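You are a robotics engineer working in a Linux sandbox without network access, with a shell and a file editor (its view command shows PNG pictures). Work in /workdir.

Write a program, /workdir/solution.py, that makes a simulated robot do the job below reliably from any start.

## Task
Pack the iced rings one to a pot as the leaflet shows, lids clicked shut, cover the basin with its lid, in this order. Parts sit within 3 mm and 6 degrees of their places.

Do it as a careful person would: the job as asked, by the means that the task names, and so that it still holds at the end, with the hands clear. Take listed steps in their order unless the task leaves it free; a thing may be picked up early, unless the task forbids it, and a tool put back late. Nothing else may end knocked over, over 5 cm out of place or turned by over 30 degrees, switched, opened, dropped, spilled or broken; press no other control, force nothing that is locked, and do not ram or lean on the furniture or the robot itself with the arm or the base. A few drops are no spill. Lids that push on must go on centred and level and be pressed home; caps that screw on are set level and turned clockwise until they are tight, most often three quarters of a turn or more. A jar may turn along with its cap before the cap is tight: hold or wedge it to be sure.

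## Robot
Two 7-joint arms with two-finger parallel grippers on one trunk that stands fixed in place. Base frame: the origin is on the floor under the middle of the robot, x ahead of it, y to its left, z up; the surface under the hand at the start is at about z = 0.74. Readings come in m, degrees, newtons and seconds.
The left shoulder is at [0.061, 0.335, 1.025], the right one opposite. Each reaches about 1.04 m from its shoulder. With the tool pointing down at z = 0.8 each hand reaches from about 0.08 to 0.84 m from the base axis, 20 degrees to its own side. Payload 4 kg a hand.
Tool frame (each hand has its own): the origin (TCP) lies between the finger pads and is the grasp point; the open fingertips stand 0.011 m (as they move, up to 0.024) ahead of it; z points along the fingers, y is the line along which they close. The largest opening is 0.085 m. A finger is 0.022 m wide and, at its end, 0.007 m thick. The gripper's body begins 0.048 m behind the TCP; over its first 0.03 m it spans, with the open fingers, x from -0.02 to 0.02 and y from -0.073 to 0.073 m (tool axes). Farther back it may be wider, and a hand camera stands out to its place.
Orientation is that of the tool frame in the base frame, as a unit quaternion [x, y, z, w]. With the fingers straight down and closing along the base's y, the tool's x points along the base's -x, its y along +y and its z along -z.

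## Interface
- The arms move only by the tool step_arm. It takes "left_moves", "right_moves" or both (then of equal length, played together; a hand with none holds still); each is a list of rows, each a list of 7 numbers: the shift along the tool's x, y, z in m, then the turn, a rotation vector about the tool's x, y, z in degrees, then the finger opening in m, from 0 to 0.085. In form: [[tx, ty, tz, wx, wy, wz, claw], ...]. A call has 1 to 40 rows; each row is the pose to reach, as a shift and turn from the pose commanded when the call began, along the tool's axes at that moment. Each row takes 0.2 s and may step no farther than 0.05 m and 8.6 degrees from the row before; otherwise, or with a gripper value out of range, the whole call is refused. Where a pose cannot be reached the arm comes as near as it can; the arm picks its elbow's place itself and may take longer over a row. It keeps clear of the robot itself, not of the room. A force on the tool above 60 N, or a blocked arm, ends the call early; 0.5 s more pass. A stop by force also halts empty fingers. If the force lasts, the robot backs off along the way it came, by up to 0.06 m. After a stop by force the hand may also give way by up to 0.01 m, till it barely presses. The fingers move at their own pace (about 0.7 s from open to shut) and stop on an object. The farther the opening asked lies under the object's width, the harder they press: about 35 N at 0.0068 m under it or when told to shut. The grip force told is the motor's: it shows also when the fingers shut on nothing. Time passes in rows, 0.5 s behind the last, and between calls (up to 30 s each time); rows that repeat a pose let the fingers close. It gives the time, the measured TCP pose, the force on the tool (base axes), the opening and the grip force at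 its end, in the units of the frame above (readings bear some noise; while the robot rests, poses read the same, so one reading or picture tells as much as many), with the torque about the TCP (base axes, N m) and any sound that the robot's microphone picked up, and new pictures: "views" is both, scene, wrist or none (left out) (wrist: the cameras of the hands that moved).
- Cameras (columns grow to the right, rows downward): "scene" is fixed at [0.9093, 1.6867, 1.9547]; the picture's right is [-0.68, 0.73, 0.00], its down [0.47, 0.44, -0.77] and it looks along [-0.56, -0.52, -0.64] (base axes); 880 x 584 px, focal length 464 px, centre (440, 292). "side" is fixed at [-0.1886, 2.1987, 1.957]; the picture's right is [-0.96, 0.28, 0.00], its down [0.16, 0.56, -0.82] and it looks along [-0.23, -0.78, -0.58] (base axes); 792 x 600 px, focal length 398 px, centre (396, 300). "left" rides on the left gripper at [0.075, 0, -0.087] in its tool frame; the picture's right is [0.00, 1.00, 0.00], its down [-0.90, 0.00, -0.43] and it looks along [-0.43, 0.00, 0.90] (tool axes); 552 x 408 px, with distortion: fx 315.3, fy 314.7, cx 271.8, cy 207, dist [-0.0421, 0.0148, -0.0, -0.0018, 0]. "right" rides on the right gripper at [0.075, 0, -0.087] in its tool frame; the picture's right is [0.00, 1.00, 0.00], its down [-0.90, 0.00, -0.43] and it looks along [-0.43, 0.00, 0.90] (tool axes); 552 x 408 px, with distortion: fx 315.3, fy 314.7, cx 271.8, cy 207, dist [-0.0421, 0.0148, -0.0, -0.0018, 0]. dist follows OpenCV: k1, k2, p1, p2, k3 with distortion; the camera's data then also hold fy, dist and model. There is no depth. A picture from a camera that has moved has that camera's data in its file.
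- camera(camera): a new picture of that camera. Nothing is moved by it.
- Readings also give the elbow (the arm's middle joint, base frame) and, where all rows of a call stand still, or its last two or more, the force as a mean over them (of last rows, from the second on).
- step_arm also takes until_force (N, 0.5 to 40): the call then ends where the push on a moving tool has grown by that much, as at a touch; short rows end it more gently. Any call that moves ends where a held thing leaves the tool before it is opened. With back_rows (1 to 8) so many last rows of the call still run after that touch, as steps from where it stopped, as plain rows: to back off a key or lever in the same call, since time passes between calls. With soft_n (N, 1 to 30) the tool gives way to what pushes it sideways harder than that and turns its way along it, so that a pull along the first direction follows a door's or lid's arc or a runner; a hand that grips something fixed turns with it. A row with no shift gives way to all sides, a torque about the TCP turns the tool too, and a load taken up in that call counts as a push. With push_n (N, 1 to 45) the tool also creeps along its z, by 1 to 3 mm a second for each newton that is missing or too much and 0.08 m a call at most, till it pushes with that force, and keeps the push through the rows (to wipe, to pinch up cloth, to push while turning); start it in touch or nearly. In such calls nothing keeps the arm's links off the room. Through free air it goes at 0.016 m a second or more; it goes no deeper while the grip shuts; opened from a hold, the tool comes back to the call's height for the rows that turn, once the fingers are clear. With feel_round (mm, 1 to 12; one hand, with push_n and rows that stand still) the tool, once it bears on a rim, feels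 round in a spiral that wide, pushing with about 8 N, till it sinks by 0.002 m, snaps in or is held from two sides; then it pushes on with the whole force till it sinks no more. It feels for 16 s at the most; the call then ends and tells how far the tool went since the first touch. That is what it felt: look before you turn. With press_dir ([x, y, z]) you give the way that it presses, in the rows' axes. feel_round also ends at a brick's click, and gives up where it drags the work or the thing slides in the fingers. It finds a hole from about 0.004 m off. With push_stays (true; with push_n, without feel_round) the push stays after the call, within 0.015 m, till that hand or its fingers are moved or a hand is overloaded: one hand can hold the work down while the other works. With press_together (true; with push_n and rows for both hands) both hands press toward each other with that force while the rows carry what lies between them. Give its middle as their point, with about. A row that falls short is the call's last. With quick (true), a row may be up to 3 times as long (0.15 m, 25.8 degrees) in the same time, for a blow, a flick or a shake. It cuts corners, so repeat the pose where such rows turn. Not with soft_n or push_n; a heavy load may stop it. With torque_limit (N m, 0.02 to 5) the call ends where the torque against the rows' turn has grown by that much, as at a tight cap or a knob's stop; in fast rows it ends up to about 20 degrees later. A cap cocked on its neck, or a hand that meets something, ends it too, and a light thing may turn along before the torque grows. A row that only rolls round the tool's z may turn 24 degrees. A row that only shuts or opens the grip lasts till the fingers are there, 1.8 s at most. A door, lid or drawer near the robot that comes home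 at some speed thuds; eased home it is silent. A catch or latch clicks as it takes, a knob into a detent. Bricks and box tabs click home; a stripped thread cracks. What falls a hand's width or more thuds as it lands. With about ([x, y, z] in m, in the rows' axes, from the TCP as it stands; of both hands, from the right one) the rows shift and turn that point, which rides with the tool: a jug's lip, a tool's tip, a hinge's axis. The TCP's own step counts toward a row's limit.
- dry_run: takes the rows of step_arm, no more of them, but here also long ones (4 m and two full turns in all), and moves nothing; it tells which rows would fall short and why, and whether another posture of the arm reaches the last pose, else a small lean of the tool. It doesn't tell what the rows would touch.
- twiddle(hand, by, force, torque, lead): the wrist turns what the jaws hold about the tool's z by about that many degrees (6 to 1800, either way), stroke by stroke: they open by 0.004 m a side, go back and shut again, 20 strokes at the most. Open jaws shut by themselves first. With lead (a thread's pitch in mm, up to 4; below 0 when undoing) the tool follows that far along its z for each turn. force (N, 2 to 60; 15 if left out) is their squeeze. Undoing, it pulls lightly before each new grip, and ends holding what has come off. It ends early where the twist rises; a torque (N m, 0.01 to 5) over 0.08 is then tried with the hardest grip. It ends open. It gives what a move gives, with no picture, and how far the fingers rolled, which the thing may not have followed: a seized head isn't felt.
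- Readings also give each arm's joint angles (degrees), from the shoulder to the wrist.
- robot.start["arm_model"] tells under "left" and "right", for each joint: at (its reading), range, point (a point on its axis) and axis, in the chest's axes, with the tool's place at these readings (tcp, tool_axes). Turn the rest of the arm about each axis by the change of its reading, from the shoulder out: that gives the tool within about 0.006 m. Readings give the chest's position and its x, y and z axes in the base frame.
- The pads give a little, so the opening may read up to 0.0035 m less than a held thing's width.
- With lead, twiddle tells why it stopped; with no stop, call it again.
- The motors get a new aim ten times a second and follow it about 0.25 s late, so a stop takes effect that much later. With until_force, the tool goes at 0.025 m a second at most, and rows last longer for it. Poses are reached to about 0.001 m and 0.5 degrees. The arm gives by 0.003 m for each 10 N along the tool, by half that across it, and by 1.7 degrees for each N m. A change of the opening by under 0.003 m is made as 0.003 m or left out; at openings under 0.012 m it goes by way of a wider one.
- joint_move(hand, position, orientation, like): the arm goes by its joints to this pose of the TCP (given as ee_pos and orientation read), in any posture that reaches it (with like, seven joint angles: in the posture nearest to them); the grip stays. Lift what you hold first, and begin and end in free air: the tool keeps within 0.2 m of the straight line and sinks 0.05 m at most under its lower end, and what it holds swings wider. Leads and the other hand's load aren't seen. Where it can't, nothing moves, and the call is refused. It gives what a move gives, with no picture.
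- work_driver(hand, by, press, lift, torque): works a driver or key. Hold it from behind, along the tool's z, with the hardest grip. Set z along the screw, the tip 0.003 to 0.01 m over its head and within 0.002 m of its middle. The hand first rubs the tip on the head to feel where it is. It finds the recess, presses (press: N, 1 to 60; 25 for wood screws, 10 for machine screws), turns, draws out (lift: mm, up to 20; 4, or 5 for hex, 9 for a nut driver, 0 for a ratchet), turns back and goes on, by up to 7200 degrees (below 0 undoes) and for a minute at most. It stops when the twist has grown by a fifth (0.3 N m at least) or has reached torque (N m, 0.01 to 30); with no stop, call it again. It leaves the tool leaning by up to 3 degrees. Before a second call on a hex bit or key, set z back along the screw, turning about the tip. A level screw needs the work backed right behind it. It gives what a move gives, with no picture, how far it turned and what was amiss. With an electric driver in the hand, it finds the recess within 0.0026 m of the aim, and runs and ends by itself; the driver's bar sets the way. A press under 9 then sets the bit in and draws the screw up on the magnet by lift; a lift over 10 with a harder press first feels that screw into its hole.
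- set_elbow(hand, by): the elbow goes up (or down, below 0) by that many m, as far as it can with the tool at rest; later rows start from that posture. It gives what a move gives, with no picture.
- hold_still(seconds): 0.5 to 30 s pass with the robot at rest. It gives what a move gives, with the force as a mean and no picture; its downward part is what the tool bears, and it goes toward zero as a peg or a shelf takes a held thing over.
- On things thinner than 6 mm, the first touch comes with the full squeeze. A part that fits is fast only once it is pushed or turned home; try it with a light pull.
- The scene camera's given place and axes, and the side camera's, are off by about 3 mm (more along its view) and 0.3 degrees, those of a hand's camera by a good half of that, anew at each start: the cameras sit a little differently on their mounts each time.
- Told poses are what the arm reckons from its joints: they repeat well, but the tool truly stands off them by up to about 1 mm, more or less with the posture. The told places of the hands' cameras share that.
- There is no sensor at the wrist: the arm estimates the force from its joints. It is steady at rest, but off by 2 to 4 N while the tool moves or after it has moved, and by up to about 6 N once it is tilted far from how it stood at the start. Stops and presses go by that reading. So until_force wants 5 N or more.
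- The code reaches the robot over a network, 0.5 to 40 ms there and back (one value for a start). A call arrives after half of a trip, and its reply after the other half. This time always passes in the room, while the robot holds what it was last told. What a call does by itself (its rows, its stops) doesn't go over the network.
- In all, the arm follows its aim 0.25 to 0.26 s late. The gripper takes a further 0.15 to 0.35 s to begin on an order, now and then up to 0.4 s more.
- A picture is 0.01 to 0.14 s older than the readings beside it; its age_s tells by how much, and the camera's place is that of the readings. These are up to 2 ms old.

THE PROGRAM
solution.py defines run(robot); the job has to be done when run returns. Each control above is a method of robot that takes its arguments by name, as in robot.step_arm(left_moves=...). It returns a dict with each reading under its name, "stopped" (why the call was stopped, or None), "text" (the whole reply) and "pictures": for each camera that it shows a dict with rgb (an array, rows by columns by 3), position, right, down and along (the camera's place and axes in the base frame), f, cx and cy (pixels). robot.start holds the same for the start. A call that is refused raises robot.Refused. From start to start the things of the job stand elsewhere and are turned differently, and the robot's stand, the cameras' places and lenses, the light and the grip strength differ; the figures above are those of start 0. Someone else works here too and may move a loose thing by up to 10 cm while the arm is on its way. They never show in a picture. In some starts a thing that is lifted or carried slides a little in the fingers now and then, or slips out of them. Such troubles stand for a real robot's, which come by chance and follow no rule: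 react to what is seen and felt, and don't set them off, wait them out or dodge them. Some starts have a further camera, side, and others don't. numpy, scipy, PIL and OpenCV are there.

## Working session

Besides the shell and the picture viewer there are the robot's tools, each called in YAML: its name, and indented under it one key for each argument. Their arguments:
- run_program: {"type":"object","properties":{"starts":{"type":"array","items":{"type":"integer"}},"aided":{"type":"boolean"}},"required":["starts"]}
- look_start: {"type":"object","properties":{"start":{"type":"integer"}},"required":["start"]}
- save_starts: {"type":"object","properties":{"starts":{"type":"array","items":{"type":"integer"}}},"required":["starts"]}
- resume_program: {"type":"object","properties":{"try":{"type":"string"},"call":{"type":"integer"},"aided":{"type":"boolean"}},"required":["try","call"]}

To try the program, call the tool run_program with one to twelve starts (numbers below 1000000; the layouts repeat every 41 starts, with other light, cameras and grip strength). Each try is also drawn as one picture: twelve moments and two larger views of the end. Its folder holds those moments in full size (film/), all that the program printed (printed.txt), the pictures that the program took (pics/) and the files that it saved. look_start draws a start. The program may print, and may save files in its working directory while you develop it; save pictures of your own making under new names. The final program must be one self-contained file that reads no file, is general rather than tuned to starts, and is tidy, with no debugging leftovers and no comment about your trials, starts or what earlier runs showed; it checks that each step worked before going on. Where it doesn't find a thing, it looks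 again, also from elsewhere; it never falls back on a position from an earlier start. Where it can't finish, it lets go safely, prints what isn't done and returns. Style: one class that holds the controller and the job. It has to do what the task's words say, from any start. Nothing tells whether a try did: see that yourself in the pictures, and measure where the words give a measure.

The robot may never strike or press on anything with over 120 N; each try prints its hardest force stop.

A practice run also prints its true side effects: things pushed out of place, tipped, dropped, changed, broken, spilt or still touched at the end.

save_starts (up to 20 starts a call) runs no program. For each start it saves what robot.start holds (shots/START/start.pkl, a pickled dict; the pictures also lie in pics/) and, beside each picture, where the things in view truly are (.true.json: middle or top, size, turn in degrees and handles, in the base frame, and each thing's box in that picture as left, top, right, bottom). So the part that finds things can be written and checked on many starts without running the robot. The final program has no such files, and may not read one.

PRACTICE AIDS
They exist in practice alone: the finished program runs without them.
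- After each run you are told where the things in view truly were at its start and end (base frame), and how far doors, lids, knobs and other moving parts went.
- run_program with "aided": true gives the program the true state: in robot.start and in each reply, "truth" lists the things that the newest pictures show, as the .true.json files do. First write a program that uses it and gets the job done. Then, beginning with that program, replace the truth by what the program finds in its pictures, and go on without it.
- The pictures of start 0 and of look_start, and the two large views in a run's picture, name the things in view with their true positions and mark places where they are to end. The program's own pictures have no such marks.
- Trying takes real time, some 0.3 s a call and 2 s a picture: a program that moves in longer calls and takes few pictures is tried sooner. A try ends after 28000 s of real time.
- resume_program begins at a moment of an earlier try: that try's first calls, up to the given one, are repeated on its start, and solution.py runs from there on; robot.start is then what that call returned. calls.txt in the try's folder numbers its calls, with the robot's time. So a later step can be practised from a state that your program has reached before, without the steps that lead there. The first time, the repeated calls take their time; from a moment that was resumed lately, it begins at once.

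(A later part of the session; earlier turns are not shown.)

View /workdir/v/a.png

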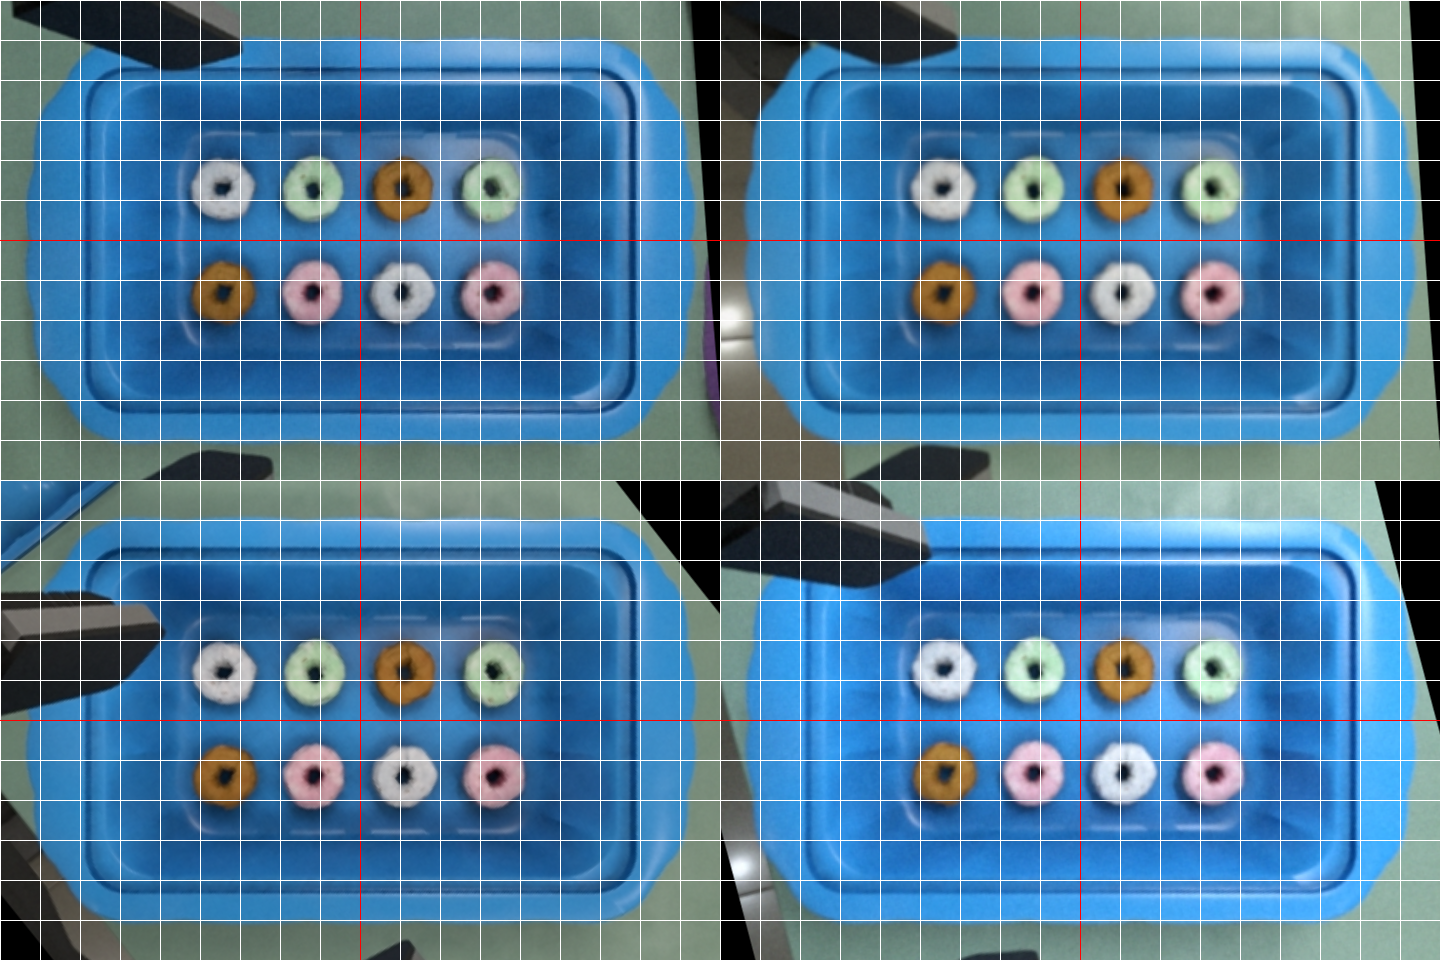

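```bash
cd /workdir && ls && ls dev src runs && cat src/p1_head.py && cat src/p3_vision.py
```

```text
dev
pics
runs
shots
solution.py
src
start0
v
dev:
across.py
base.py
cam.py
corr_r0.npy
e1.py
e2.py
e3.py
e4.py
e5.py
grid.py
kin.py
m1.py
m2.py
m3.py
m4.py
m5.py
m6.py
mounts.pkl
off.py
sheet.py
survey.py
t1.py
t2.py
t3.py
t4.py
t5.py
t5b.py

runs:
002_start1
004_start0
005_start0
006_start0
007_start0
008_start0
009_start0
010_start11
010_start14
010_start16
010_start23
010_start25
010_start3
010_start32
010_start33
010_start34
010_start36
010_start4
010_start5

src:
p1_head.py
p3_vision.py
"""Packs the iced rings into lidded pots on the filling board, sets the sign up and covers the basin.

Everything is located with the two hand cameras, by fitting the things' edges to the pictures.
Poses are 4 x 4 matrices in the base frame; lengths are in metres and angles in degrees.
"""
import itertools
from types import SimpleNamespace

import cv2
import numpy as np
from scipy.optimize import least_squares
from scipy.spatial.transform import Rotation

UP = np.array([0.0, 0.0, 1.0])


def pose(position=(0, 0, 0), yaw=0.0, pitch=0.0, roll=0.0):
    matrix = np.eye(4)
    matrix[:3, :3] = Rotation.from_euler("ZYX", [yaw, -pitch, roll], degrees=True).as_matrix()
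    matrix[:3, 3] = position
    return matrix


def nudged(matrix, shift, turn=(0, 0, 0)):
    """The pose shifted, and turned about its own origin by a rotation vector, both in outer axes."""
    result = matrix.copy()
    result[:3, 3] += shift
    result[:3, :3] = Rotation.from_rotvec(turn).as_matrix() @ matrix[:3, :3]
    return result


def apply(matrix, points):
    return np.asarray(points, float) @ matrix[:3, :3].T + matrix[:3, 3]


def yaw_of(matrix):
    return np.degrees(np.arctan2(-matrix[0, 1], matrix[1, 1]))


def apart(a, b):
    """The level distance between two poses."""
    return np.linalg.norm(a[:2, 3] - b[:2, 3])


def loop(half_x, half_y, radius, z, colour, at=(0, 0), foot=(0, 0), spacing=0.003):
    """Edge points round a level rounded rectangle, in which the colour mix is higher than outside.

    foot (outwards, upwards) leads to the lower edge of the wall, which is the outline where the wall shows.
    Each row holds point, outward normal, colour mix and foot point.
    """
    rows = []
    for quarter in range(4):
        a, b = (half_x, half_y) if quarter % 2 == 0 else (half_y, half_x)
        count = int(2 * (b - radius) / spacing)
        part = [(a, (b - radius) * (2 * (i + 0.5) / count - 1), 1, 0) for i in range(count)]
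        count = int(np.pi / 2 * radius / spacing)
        for angle in (np.arange(count) + 0.5) / max(count, 1) * np.pi / 2:
            c, s = np.cos(angle), np.sin(angle)
            part.append((a - radius + radius * c, b - radius + radius * s, c, s))
        turn = pose(yaw=90 * quarter)[:3, :3]
        for x, y, c, s in part:
            point, normal = turn @ [x, y, z] + [*at, 0], turn @ [c, s, 0]
            rows.append([*point, *normal, *colour, *(point + foot[0] * normal + foot[1] * UP)])
    return np.array(rows)


def circle(radius, z, colour, at=(0, 0), foot=(0, 0), spacing=0.003):
    return loop(radius, radius, radius, z, colour, at, foot, spacing)


def shape(*loops, contrast=3.0):
    rows = np.vstack(loops)
    return SimpleNamespace(points=rows[:, :3], normals=rows[:, 3:6], colours=rows[:, 6:9], feet=rows[:, 9:],
                           part=np.repeat(np.arange(len(loops)), [len(one) for one in loops]), contrast=contrast)


def fingertip(opening):
    """How far the fingertips stand ahead of the TCP."""
    return 0.011 + 0.055 * (np.sqrt(1 - ((opening / 2 - 0.007) / 0.055) ** 2) - 0.766)
    # ------------------------------------------------------------------ pictures

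    def make_view(self, hand, picture, opening):
        """The picture with its camera's pose and a mask of the pixels that the fingers leave free."""
        axes = np.array([picture["right"], picture["down"], picture["along"]], float).T
        told = nudged(np.eye(4), picture["position"], Rotation.from_matrix(axes).as_rotvec())
        view = SimpleNamespace(
            hand=hand, told=told, camera=told @ self.mount[hand], tool=self.tool(hand),
            image=cv2.GaussianBlur(picture["rgb"].astype(np.float32), (0, 0), 0.7),
            free=np.zeros(picture["rgb"].shape[:2], np.uint8),
            focal=np.array([picture["f"], picture.get("fy", picture["f"])]),
            centre=np.array([picture["cx"], picture["cy"]]), lens=picture.get("dist", np.zeros(5)))
        view.free[3:-3, 3:-3] = 1
        half, tip = opening / 2, fingertip(opening)
        pad = [(x, half + y, tip - z) for x in (-0.012, 0.012) for y in (0, 0.008) for z in (0, 0.04)]
        link = [(x, half + y, tip - z) for x in (-0.02, 0.014) for y, z in ((0, 0.04), (0.013, 0.035), (0.036, 0.05))]
        link += [(x, y, -0.055) for x in (-0.02, 0.02) for y in (0.012, 0.07)]
        for part, side in itertools.product((pad, link), (-1, 1)):
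            self.hide(view, apply(view.tool, np.array(part) * [1, side, 1]))
        view.free[-28:] = 0
        return view

    def hide(self, view, points, margin=5):
        hull = cv2.convexHull(self.project(view, points).clip(-3000, 3000).astype(np.int32))
        cv2.fillConvexPoly(view.free, hull, 0)
        cv2.polylines(view.free, [hull], True, 0, 2 * margin)

    @staticmethod
    def project(view, points, camera=None):
        camera = view.camera if camera is None else camera
        local = (points - camera[:3, 3]) @ camera[:3, :3]
        depth = np.maximum(local[..., 2], 1e-3)
        x, y = (local[..., 0] / depth).clip(-3, 3), (local[..., 1] / depth).clip(-3, 3)
        k1, k2, p1, p2 = view.lens[:4]
        r = x * x + y * y
        gain = 1 + k1 * r + k2 * r * r
        bent = [x * gain + 2 * p1 * x * y + p2 * (r + 2 * x * x), y * gain + p1 * (r + 2 * y * y) + 2 * p2 * x * y]
        return np.stack(bent, -1) * view.focal + view.centre

    @staticmethod
    def sample(image, pixels):
        pixels = pixels.astype(np.float32)
        return cv2.remap(image, pixels[..., 0], pixels[..., 1], cv2.INTER_LINEAR)

    def edges(self, view, model, place, reach):
        """Seeks each of the model's edge points across its edge, within reach pixels."""
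        points = apply(place, model.points)
        pixels = self.project(view, points)
        along = self.project(view, points + 1e-4 * np.cross(UP, model.normals) @ place[:3, :3].T) - pixels
        along /= np.linalg.norm(along, axis=1, keepdims=True) + 1e-12
        out = np.c_[-along[:, 1], along[:, 0]]
        feet = self.project(view, apply(place, model.feet))
        lower = (((feet - pixels) * out).sum(1) > 0)[:, None]
        pixels = np.where(lower, feet, pixels)
        steps = np.arange(-reach - 1.5, reach + 1.51, 0.5)
        track = pixels[:, None] + steps[None, :, None] * out[:, None]
        profile = np.mean([self.sample(view.image, track + k * along[:, None]) for k in (-2, -1, 0, 1, 2)], 0)
        profile = np.einsum("nsc,nc->ns", profile, model.colours)
        fall = (profile[:, :-4] - profile[:, 4:]) / 2
        rows, best = np.arange(len(points)), fall[:, 1:-1].argmax(1) + 1
        before, peak, after = fall[rows, best - 1], fall[rows, best], fall[rows, best + 1]
        offset = steps[best + 2] + 0.25 * np.clip((before - after) / np.minimum(before - 2 * peak + after, -1e-6), -1, 1)
        shown = self.sample(view.free, pixels[None])[0] > 0
        found = shown & (peak > model.contrast) & (peak >= np.maximum(before, after))
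        found &= self.sample(view.free, (pixels + offset[:, None] * out)[None])[0] > 0
        return SimpleNamespace(points=np.where(lower, model.feet, model.points), out=out, offset=offset,
                               pixels=pixels + offset[:, None] * out, shown=shown, found=found)

    def misfit(self, view, edges, place, camera=None):
        error = ((self.project(view, apply(place, edges.points), camera) - edges.pixels) * edges.out).sum(1)
        return error[edges.found]

    def fit(self, view, model, place, free="xyw", reach=8, slack=1.0):
        """Refines a pose along the free axes (x, y, z and turns u, v, w about them).

        Tells the share of the model's edge that shows, and the share of that which the picture bears out.
        """
        scale = np.array([axis in free for axis in "xyzuvw"]) * [1e-3, 1e-3, 1e-3, 1e-2, 1e-2, 1e-2]
        basis = np.diag(scale)[scale > 0]

        def changed(values):
            return nudged(place, *np.split(values @ basis, 2))

        for width in [w for w in (24, 14, 8, 5) if w <= reach] + [3, 2]:
            edges = self.edges(view, model, place, width)
            if edges.found.sum() >= 8:
                place = changed(least_squares(
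                    lambda values: np.r_[self.misfit(view, edges, changed(values)), 0.1 * values],
                    np.zeros(len(basis)), loss="cauchy", f_scale=0.25 * width * slack, max_nfev=20).x)
        edges = self.edges(view, model, place, 3)
        good = edges.found & (np.abs(edges.offset) < slack)
        parts = [good[edges.shown & (model.part == part)] for part in np.unique(model.part)]
        support = min([one.mean() for one in parts if len(one) >= 12], default=0.0)
        return SimpleNamespace(place=place, shown=edges.shown.mean(), support=support)

    def search(self, view, model, near, radius, yaws=(0,), count=1, blur=1.0):
        """The level poses within the radius at which the picture's edges match the model best."""
        cell, size = 0.0015, np.linalg.norm(model.points[:, :2], axis=1).max()
        half, margin = int((radius + size) / cell) + 2, int(size / cell) + 2
        xs = np.arange(-half, half + 1) * cell
        grid = np.stack([*np.meshgrid(xs, xs, indexing="ij"), np.zeros((len(xs),) * 2)], -1)
        pixels = self.project(view, grid + near[:3, 3] + np.median(model.points[:, 2]) * UP)
        plan = cv2.GaussianBlur(self.sample(view.image, pixels), (0, 0), blur)
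        free = cv2.erode(self.sample(view.free, pixels), np.ones((5, 5), np.uint8))
        fields = []
        for colour in np.unique(model.colours, axis=0):
            slope = np.stack(np.gradient(plan @ colour.astype(np.float32)), -1)
            slope *= (free / np.sqrt((slope ** 2).sum(-1) + (model.contrast / blur) ** 2))[..., None]
            fields.append(((model.colours == colour).all(1), slope.astype(np.float32)))
        scores = []
        for yaw in yaws:
            turn, score = pose(yaw=yaw)[:2, :2], 0
            for chosen, slope in fields:
                kernel = np.zeros((2 * margin + 1, 2 * margin + 1, 2), np.float32)
                cells = np.rint(model.points[chosen, :2] @ turn.T / cell).astype(int) + margin
                np.add.at(kernel, tuple(cells.T), -model.normals[chosen, :2] @ turn.T / len(model.points))
                score = score + cv2.matchTemplate(slope, kernel, cv2.TM_CCORR)
            scores.append(score)
        score, best_yaw = np.max(scores, 0), np.argmax(scores, 0)
        grid = grid[margin:-margin, margin:-margin]
        score[np.linalg.norm(grid, axis=-1) > radius] = -1
        places = []
        while len(places) < count and score.max() > 0.1:
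            peak = np.unravel_index(score.argmax(), score.shape)
            places.append(pose(near[:3, 3] + grid[peak], yaws[best_yaw[peak]]))
            score[np.linalg.norm(grid - grid[peak], axis=-1) < min(size, 0.03)] = -1
        return places
```

```bash
cd /workdir && cat dev/base.py dev/survey.py dev/off.py dev/kin.py
```

```text
import numpy as np, cv2, pickle, json
from scipy.spatial.transform import Rotation as Rot

def tool(yaw=0.,pitch=0.,roll=0.):
    return (Rot.from_euler('z',yaw,degrees=True)*Rot.from_euler('y',-pitch,degrees=True)*Rot.from_euler('x',roll,degrees=True)).as_matrix()@np.diag([1.,-1,-1])
CAM=np.array([0.075,0,-0.087]); ALONG=np.array([-0.43,0,0.903])
def aim(pt,dist,yaw,pitch):
    R=tool(yaw,pitch); return np.array(pt)-R@(CAM+dist*ALONG),R

class B:
    def __init__(s,robot):
        s.r=robot; s.last=robot.start; s.n=0
        s.w={h:min(0.085,s.last[h+'_width']) for h in('left','right')}
    def meas(s,h):
        return np.array(s.last[h+'_ee_pos'],float),Rot.from_quat(s.last[h+'_orientation']).as_matrix()
    def jm(s,h,p,R,like):
        s.last=s.r.joint_move(hand=h,position=list(map(float,p)),orientation=list(map(float,Rot.from_matrix(R).as_quat())),like=like)
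        s.rep(h,np.array(p),R)
    def rep(s,h,P,Q):
        p,R=s.meas(h)
        print(h[0],'t',s.last['time_s'],'p',p.round(4),'err',((p-P)*1000).round(1),'ang',np.degrees(Rot.from_matrix(Q.T@R).magnitude()).round(2),'F',s.last[h+'_contact_force'],'w',s.last[h+'_width'],s.last[h+'_finger_force'],'q',np.round(s.last[h+'_joint angles']).astype(int),s.last['stopped'] or '',[l for l in s.last['text'].split('\n') if not l.startswith(('left_','right_','chest','time_s','pictures')) and 'joints allow' not in l] or '')
    def go(s,h,way,views='none',step=0.04,hold=0,**kw):
        p,R=s.meas(h); w=s.w[h]; pts=[]
        for (q,Q,ww,*st) in way:
            q=p if q is None else np.array(q,float); Q=R if Q is None else Q; ww=w if ww is None else ww
            rv=Rot.from_matrix(R.T@Q).as_rotvec()
            n=max(1,int(np.ceil(max(np.linalg.norm(q-p)/(st[0] if st else step),np.degrees(np.linalg.norm(rv))/7.5))))
            for i in range(1,n+1): pts.append((p+(q-p)*i/n,R@Rot.from_rotvec(rv*i/n).as_matrix(),ww))
            p,R,w=q,Q,ww
        pts+=[pts[-1]]*hold
        while pts:
            ch,pts=pts[:40],pts[40:]
            p0,R0=s.meas(h)
            rows=[[*map(float,R0.T@(p-p0)),*map(float,Rot.from_matrix(R0.T@R).as_rotvec(degrees=True)),float(w)] for p,R,w in ch]
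            s.last=s.r.step_arm(**{h+'_moves':rows},views=views if not pts else 'none',**kw)
            s.w[h]=ch[-1][2]
            if s.last['stopped']: break
        s.rep(h,*ch[-1][:2])
        return s.last
    def save(s,name,res=None):
        pickle.dump(res or s.last,open(name+'.pkl','wb'))
    def snap(s,h,name,p=None,R=None,w=None):
        s.go(h,[(p,R,w)],views='wrist',hold=2); s.save(name)
def ahead(w):
    s=(w/2-0.007)/0.055; return 0.011+0.055*(np.sqrt(1-s*s)-0.766)
def corner(w): return np.array([-0.011,0,ahead(w)])
def tcp(pt,R,w): return np.array(pt,float)-R@corner(w)
def th(b,n,near=None):
    t=b.last['truth']; t=t['things'] if isinstance(t,dict) else t
    t=[x for x in t if x['name']==n]
    return t if near is None else min(t,key=lambda x:np.linalg.norm(np.array(x['centre'][:2])-near[:2]))
def well(b,i,j):
    t=th(b,'filling board')[0]; a=np.radians(t['yaw']+90); x=(-.05,.03)[i]; y=.08*j
    return np.array(t['centre'][:2])+[np.cos(a)*x-np.sin(a)*y,np.sin(a)*x+np.cos(a)*y]
def run(robot):
    b=B(robot); Z=np.array([0,0,1.])
    T=robot.start['truth']; T=T['things'] if isinstance(T,dict) else T
    def all_(n): return [np.array(t['centre']) for t in T if t['name']==n]
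    bd=all_('filling board')[0]; pots=all_('biscuit pot'); rings=all_('iced ring')
    b.jm('left',[0.45,0.35,1.1],tool(0,10),[0,15,0,100,0,55,0])
    b.jm('right',[0.45,-0.2,1.1],tool(0,10),[0,15,0,100,0,55,0])
    sh={'left':np.array([.061,.335]),'right':np.array([.061,-.335])}
    def az(h,p): d=p[:2]-sh[h]; return np.degrees(np.arctan2(d[1],d[0]))
    def shot(h,n,p,R,w=.085):
        b.snap(h,n,p,R,w)
    shot('right','r_over',[.56,-.15,1.14],tool(0,25.5))
    shot('left','l_over',[.54,.35,1.14],tool(0,25.5))
    T2=b.last['truth']
    def calib(h):
        c=np.r_[bd[:2],.757]; a=az(h,c); s=1 if h=='left' else -1
        for k,(yaw,pit,d) in enumerate([(a,28,.33),(a-s*30,45,.24),(a+s*35,45,.26),(a,52,.2)]):
            p,R=aim(c,d,yaw,pit); p=p-R[:,0]*.03; shot(h,f'{h[0]}_cal{k}',p,R)
    calib('right')
    pm=np.mean(pots,0); R=tool(0,25.5)
    shot('right','r_tray',[pm[0]+.06,pm[1],.97],R)
    for k in(0,len(pots)-1):
        R=tool(0 if pots[k][0]>.45 else -40,25); shot('right',f'r_pot{k>0:d}',tcp([*pots[k][:2],.761],R,.052)+.06*Z,R,.085)
    for k,(dx,dy) in enumerate([(.12,.086),(.2,-.086),(.2,0)]):
        R=tool(0,(25,30,40)[k]); shot('right',f'r_lid{k}',tcp([pm[0]+dx,pm[1]+dy,.747],R,.058)+.06*Z,R,.085)
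    sg=all_('flavour sign'); sg=sg[0] if sg else pm+[.26,0,0]
    R=tool(0,50)
    shot('right','r_sign0',np.array([sg[0]-.01,sg[1],.88]),R)
    shot('right','r_sign1',np.array([sg[0],sg[1],.835]),R)
    b.go('right',[(np.array([sg[0]-.1,sg[1],.95]),R,None),([.42,-.25,1.0],tool(0,10),None)])
    calib('left')
    rm=np.mean(rings,0) if rings else np.array([.58,.4,.75]); R=tool(0,25.5)
    shot('left','l_basin0',[rm[0]-.05,rm[1],.96],R)
    R=tool(30,25.5); shot('left','l_basin1',[rm[0]-.04,rm[1]-.02,.90],R)
    for k in(0,-1):
        if rings: R=tool(-20*k,25); shot('left',f'l_ring{-k}',tcp([*rings[k][:2],.747],R,.036)+.08*Z,R,.085)
    k=bd+[-.2,0,0]; R=tool(-30,15)
    shot('left','l_cover0',[k[0]-.02,k[1],.96],R)
    shot('left','l_cover1',[k[0],k[1],.85],tool(-60,5))
import sys,glob,pickle,time,re
import numpy as np, cv2
np.set_printoptions(suppress=True,precision=4,linewidth=170)
src=open('/workdir/src/p1_head.py').read()+'\nclass V:\n'+open('/workdir/src/p3_vision.py').read()
exec(src)
def tool_(s,h):
    return nudged(np.eye(4),s.state[h+'_ee_pos'],Rotation.from_quat(s.state[h+'_orientation']).as_rotvec())
V.tool=tool_
def newv():
    v=V(); v.mount={'left':np.eye(4),'right':np.eye(4)}; return v
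def getview(v,run,n):
    d=pickle.load(open(f'{run}/{n}.pkl','rb')); v.state=d
    h=[k for k in d['pictures'] if k in('left','right')][0]
    w=v.make_view(h,d['pictures'][h],d[h+'_width']); w.rgb=d['pictures'][h]['rgb']; t=d.get('truth',[]); w.truth=t['things'] if isinstance(t,dict) else t; w.name=run[-2:]+n
    return w
def draw(v,w,items,mask=True):
    im=w.rgb.copy()
    if mask:
        c=cv2.findContours(w.free,cv2.RETR_LIST,cv2.CHAIN_APPROX_NONE)[0]; cv2.drawContours(im,c,-1,(255,0,255),1)
    for m,T in items:
        e=v.edges(w,m,T,3); P=v.project(w,apply(T,e.points))
        for p,s,f,o in zip(P,e.shown,e.found,e.offset):
            if s: cv2.circle(im,(int(round(p[0])),int(round(p[1]))),1,(0,255,0) if f and abs(o)<1 else (255,0,0),-1)
    cv2.putText(im,getattr(w,'name',''),(5,25),0,0.7,(255,0,0),2)
    return im
def sheet(ims,out='/workdir/v/a.png',cols=4):
    ims=list(ims)
    while len(ims)%cols: ims.append(ims[0]*0)
    cv2.imwrite(out,np.vstack([np.hstack(ims[i:i+cols]) for i in range(0,len(ims),cols)])[:,:,::-1])
RUNS=sorted(glob.glob('/workdir/runs/010_*'))
def calibrate(v,views,model,place):
    mount=np.eye(4)
    for width in(8,5,3,2,2):
        for w in views: w.camera=w.told@mount
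        E=[v.edges(w,model,place,width) for w in views]
        def un(x): return nudged(mount,x[:3]*1e-3,x[3:6]*1e-3),nudged(place,x[6:9]*1e-3,[0,0,x[9]*1e-3])
        def res(x):
            m,p=un(x); return np.concatenate([v.misfit(w,e,p,w.told@m) for w,e in zip(views,E)]+[m[:3,3]*300,Rotation.from_matrix(m[:3,:3]).as_rotvec()*150,[(p[2,3]-.757)*3000]])
        s=least_squares(res,np.zeros(10),loss='soft_l1',f_scale=.15*width); mount,place=un(s.x)
    for w in views: w.camera=w.told@mount
    return mount,place,np.median(np.abs(s.fun))
WOOD=(1,-.3,-.4); DARK=(-.6,-.4,0)
WELLS=[(x,y) for x in(.03,-.05) for y in(.08,0,-.08)]
BOARD=shape(loop(.092,.125,0,0,WOOD,spacing=.005),loop(.0019,.0355,0,0,DARK,at=(.078,0),spacing=.003),np.vstack([circle(.0255,0,DARK,at=w,spacing=.004) for w in WELLS]),contrast=2.5)
def calibrate(v,views,model,place):
    seen=[np.linalg.inv(w.camera)@v.fit(w,model,place,'xyzuvw',reach=14).place for w in views]
    def un(x): return nudged(np.eye(4),x[:3]*1e-3,x[3:6]*1e-3),nudged(place,x[6:9]*1e-3,[0,0,x[9]*1e-3])
    def res(x):
        m,p=un(x); out=[x[:3]/[1.7,1.7,3],x[3:6]/5,[(p[2,3]-.757)/.0003]]
        for w,s in zip(views,seen):
            e=np.linalg.inv(p)@w.told@m@s; out+=[e[:3,3]/.0007,Rotation.from_matrix(e[:3,:3]).as_rotvec()/.001]
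        return np.concatenate(out)
    s=least_squares(res,np.zeros(10)); mount,place=un(s.x)
    for w in views: w.camera=w.told@mount
    return mount,place,np.abs(s.fun).max()
def calv(run):
    v=newv(); v.mount=pickle.load(open('/workdir/dev/mounts.pkl','rb'))[run]; return v
def near(w,name,p):
    t=[x for x in w.truth if x['name']==name]
    return min(t,key=lambda x:np.linalg.norm(np.array(x['centre'][:2])-p[:2])) if t else None
import numpy as np, pickle
from scipy.spatial.transform import Rotation as Rot
class Kin:
    def __init__(s,start,h):
        m=start['arm_model'][h]
        A=np.array(start['chest axes']).T; c=np.array(start['chest position'])
        s.at=np.array(m['at']); s.rng=np.array(m['range'])
        s.pt=np.array(m['point'])@A.T+c; s.ax=np.array(m['axis'])@A.T; s.ax/=np.linalg.norm(s.ax,axis=1)[:,None]
        s.tcp=A@np.array(m['tcp'])+c; s.R=A@np.array(m['tool_axes']).T
    def fk(s,q):
        R=np.eye(3); t=np.zeros(3); P=[];Z=[]
        for i in range(7):
            P.append(R@s.pt[i]+t); Z.append(R@s.ax[i])
            Ri=Rot.from_rotvec(s.ax[i]*np.radians(q[i]-s.at[i])).as_matrix()
            t=t+R@(s.pt[i]-Ri@s.pt[i]); R=R@Ri
        return R@s.tcp+t,R@s.R,np.array(P),np.array(Z)
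    def ik(s,p,R,q0,it=80):
        q=np.array(q0,float)
        for _ in range(it):
            a,B,P,Z=s.fk(q)
            e=np.r_[p-a,0.3*Rot.from_matrix(R@B.T).as_rotvec()]
            J=np.vstack([np.cross(Z,a-P).T,0.3*Z.T])
            dq=J.T@np.linalg.solve(J@J.T+1e-4*np.eye(6),e)
            dq*=min(1,0.2/np.abs(dq).max())
            q=np.clip(q+np.degrees(dq),s.rng[:,0]+1,s.rng[:,1]-1)
            if np.linalg.norm(e)<1e-4: break
        return q,np.linalg.norm(e)
def tool(yaw,pitch):
    return (Rot.from_euler('z',yaw,degrees=True)*Rot.from_euler('y',-pitch,degrees=True)).as_matrix()@np.diag([1.,-1,-1])
if __name__=='__main__':
    st=pickle.load(open('shots/0/start.pkl','rb'))
    for h in('left','right'):
        k=Kin(st,h); print(h,np.linalg.norm(np.diff(np.vstack([k.pt,k.tcp]),axis=0),axis=1).round(4))
        sg=1 if h=='left' else -1
        for p,yaw,pit in [([0.45,0.3*sg,1.0],0,0),([0.45,0.3*sg,0.95],0,25),([0.4,0.3*sg,0.76],0,45),([0.35,0.3*sg,0.76],0,45),([0.35,0.3*sg,0.9],0,45),([0.35,0.3*sg,0.76],0,25),([0.805,-0.2*sg,0.77],-36*sg,45),([0.805,-0.2*sg,0.87],-36*sg,45),([0.805,-0.2*sg,0.77],-20*sg,45),([0.805,0.075*sg*-1,0.79],-29*sg,28),([0.86,-0.121*sg,0.8],0,45),([0.86,-0.121*sg,0.8],0,55),([0.86,-0.121*sg,0.8],0,65)]:
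            q,e=k.ik(np.array(p),tool(yaw,pit),[0,20,0,90,0,70,0])
            print(p,yaw,pit,q.round(0),round(e,4))
    for s in range(0,40,7):
        d=pickle.load(open(f'shots/{s}/start.pkl','rb'))
        print(s,[(d['pictures'][h]['f'],d['pictures'][h]['fy'],d['pictures'][h]['cx'],d['pictures'][h]['dist']) for h in('left','right')],d['chest position'])
```

View /workdir/start0/pics/000_scene.png

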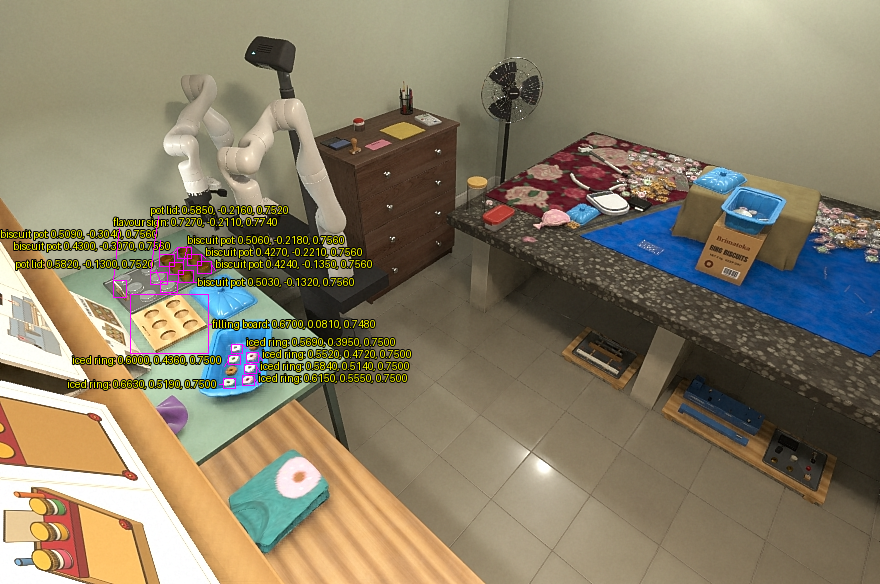

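```bash
cd /workdir && ls runs/010_start3 runs/010_start3/* | head -80; cat dev/across.py; python3 dev/across.py v/a.png 'runs/010_start[34]' r_over l_over r_tray r_sign0 r_sign1 l_basin0 l_cover0 l_cover1; cat shots/0/pics/000_scene.true.json | head -c 3000
```

```text
runs/010_start3/calls.txt
runs/010_start3/film.png
runs/010_start3/l_basin0.pkl
runs/010_start3/l_basin1.pkl
runs/010_start3/l_cal0.pkl
runs/010_start3/l_cal1.pkl
runs/010_start3/l_cal2.pkl
runs/010_start3/l_cal3.pkl
runs/010_start3/l_cover0.pkl
runs/010_start3/l_cover1.pkl
runs/010_start3/l_over.pkl
runs/010_start3/l_ring0.pkl
runs/010_start3/l_ring1.pkl
runs/010_start3/printed.txt
runs/010_start3/r_cal0.pkl
runs/010_start3/r_cal1.pkl
runs/010_start3/r_cal2.pkl
runs/010_start3/r_cal3.pkl
runs/010_start3/r_lid0.pkl
runs/010_start3/r_lid1.pkl
runs/010_start3/r_lid2.pkl
runs/010_start3/r_over.pkl
runs/010_start3/r_pot0.pkl
runs/010_start3/r_pot1.pkl
runs/010_start3/r_sign0.pkl
runs/010_start3/r_sign1.pkl
runs/010_start3/r_tray.pkl
runs/010_start3/solution.py

runs/010_start3:
calls.txt
film
film.png
l_basin0.pkl
l_basin1.pkl
l_cal0.pkl
l_cal1.pkl
l_cal2.pkl
l_cal3.pkl
l_cover0.pkl
l_cover1.pkl
l_over.pkl
l_ring0.pkl
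l_ring1.pkl
pics
printed.txt
r_cal0.pkl
r_cal1.pkl
r_cal2.pkl
r_cal3.pkl
r_lid0.pkl
r_lid1.pkl
r_lid2.pkl
r_over.pkl
r_pot0.pkl
r_pot1.pkl
r_sign0.pkl
r_sign1.pkl
r_tray.pkl
solution.py

runs/010_start3/film:
00_0s.png
01_8s.png
02_16s.png
03_22s.png
04_27s.png
05_32s.png
06_45s.png
07_51s.png
08_56s.png
09_61s.png
10_67s.png
11_72s.png

runs/010_start3/pics:
000_left.json
000_left.png
000_right.json
000_right.png
import sys,pickle,cv2,numpy as np,glob
out,pat=sys.argv[1:3]; ims=[]
for n in sys.argv[3:]:
  for f in sorted(glob.glob(f'{pat}/{n}.pkl')):
    d=pickle.load(open(f,'rb')); p=[v for k,v in d['pictures'].items() if k in('left','right')][0]['rgb'].copy()
    cv2.putText(p,f.split('start')[1][:-4],(5,25),0,0.8,(255,0,0),2); ims.append(p)
while len(ims)%4: ims.append(ims[0]*0)
cv2.imwrite(out,np.vstack([np.hstack(ims[i:i+4]) for i in range(0,len(ims),4)])[:,:,::-1])
{"time_s": 0.0, "things": [{"name": "filling board", "centre": [0.67, 0.081, 0.748], "size": [0.25, 0.184, 0.017], "yaw": -92.0, "tilt": 0, "foot_top_z": [0.74, 0.757], "box": [130, 294, 208, 353]}, {"name": "biscuit pot", "centre": [0.424, -0.135, 0.756], "size": [0.053, 0.052, 0.025], "yaw": -88.0, "tilt": 0, "foot_top_z": [0.744, 0.769], "box": [197, 261, 211, 273]}, {"name": "iced ring", "centre": [0.552, 0.472, 0.75], "size": [0.037, 0.037, 0.015], "yaw": 143.0, "tilt": 0, "foot_top_z": [0.743, 0.758], "box": [246, 352, 258, 362]}, {"name": "biscuit pot", "centre": [0.427, -0.221, 0.756], "size": [0.053, 0.052, 0.025], "yaw": -88.0, "tilt": 0, "foot_top_z": [0.744, 0.769], "box": [187, 254, 201, 265]}, {"name": "iced ring", "centre": [0.663, 0.519, 0.75], "size": [0.037, 0.037, 0.015], "yaw": -167.0, "tilt": 0, "foot_top_z": [0.743, 0.758], "box": [223, 378, 235, 388]}, {"name": "biscuit pot", "centre":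 [0.43, -0.307, 0.756], "size": [0.053, 0.052, 0.025], "yaw": -88.0, "tilt": 0, "foot_top_z": [0.744, 0.769], "box": [177, 247, 191, 258]}, {"name": "iced ring", "centre": [0.584, 0.514, 0.75], "size": [0.037, 0.037, 0.015], "yaw": -117.0, "tilt": 0, "foot_top_z": [0.743, 0.758], "box": [244, 364, 256, 373]}, {"name": "biscuit pot", "centre": [0.503, -0.132, 0.756], "size": [0.053, 0.052, 0.025], "yaw": -88.0, "tilt": 0, "foot_top_z": [0.744, 0.769], "box": [178, 270, 193, 282]}, {"name": "iced ring", "centre": [0.569, 0.395, 0.75], "size": [0.037, 0.037, 0.015], "yaw": -67.0, "tilt": 0, "foot_top_z": [0.743, 0.758], "box": [231, 344, 242, 353]}, {"name": "biscuit pot", "centre": [0.506, -0.218, 0.756], "size": [0.053, 0.052, 0.025], "yaw": -88.0, "tilt": 0, "foot_top_z": [0.744, 0.769], "box": [169, 262, 183, 274]}, {"name": "iced ring", "centre": [0.615, 0.555, 0.75], "size": [0.037, 0.037, 0.015], "yaw": -17.0, "tilt": 0, "foot_top_z": [0.743, 0.758], "box": [242, 375, 254, 385]}, {"name": "biscuit pot", "centre": [0.509, -0.304, 0.756], "size": [0.053, 0.052, 0.025], "yaw": -88.0, "tilt": 0, "foot_top_z": [0.744, 0.769], "box": [159, 254, 174, 266]}, {"name": "iced ring", "centre": [0.6, 0.436, 0.75], "size": [0.037, 0.037, 0.015], "yaw": 33.0, "tilt": 0, "foot_top_z": [0.743, 0.758], "box": [228, 355, 240, 364]}, {"name": "flavour sign", "centre": [0.727, -0.211, 0.774], "size": [0.07, 0.003, 0.06], "yaw": -88.0, "tilt": 0, "foot_top_z": [0.744, 0.804], "box": [113, 280, 126, 297]}, {"name": "pot lid", "centre": [0.582, -0.13, 0.752], "size": [0.059, 0.059, 0.016], "yaw": -88.0, "tilt": 0, "foot_top_z": [0.744, 0.76], "box": [160, 281, 177, 292]}, {"name": "pot lid", "centre": [0.585, -0.216, 0.752], "size": [0.059, 0.059, 0.016], "yaw": -88.0, "tilt": 0, "foot_top_z":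 [0.744, 0.76], "box": [150, 272, 167, 284]}]}
```

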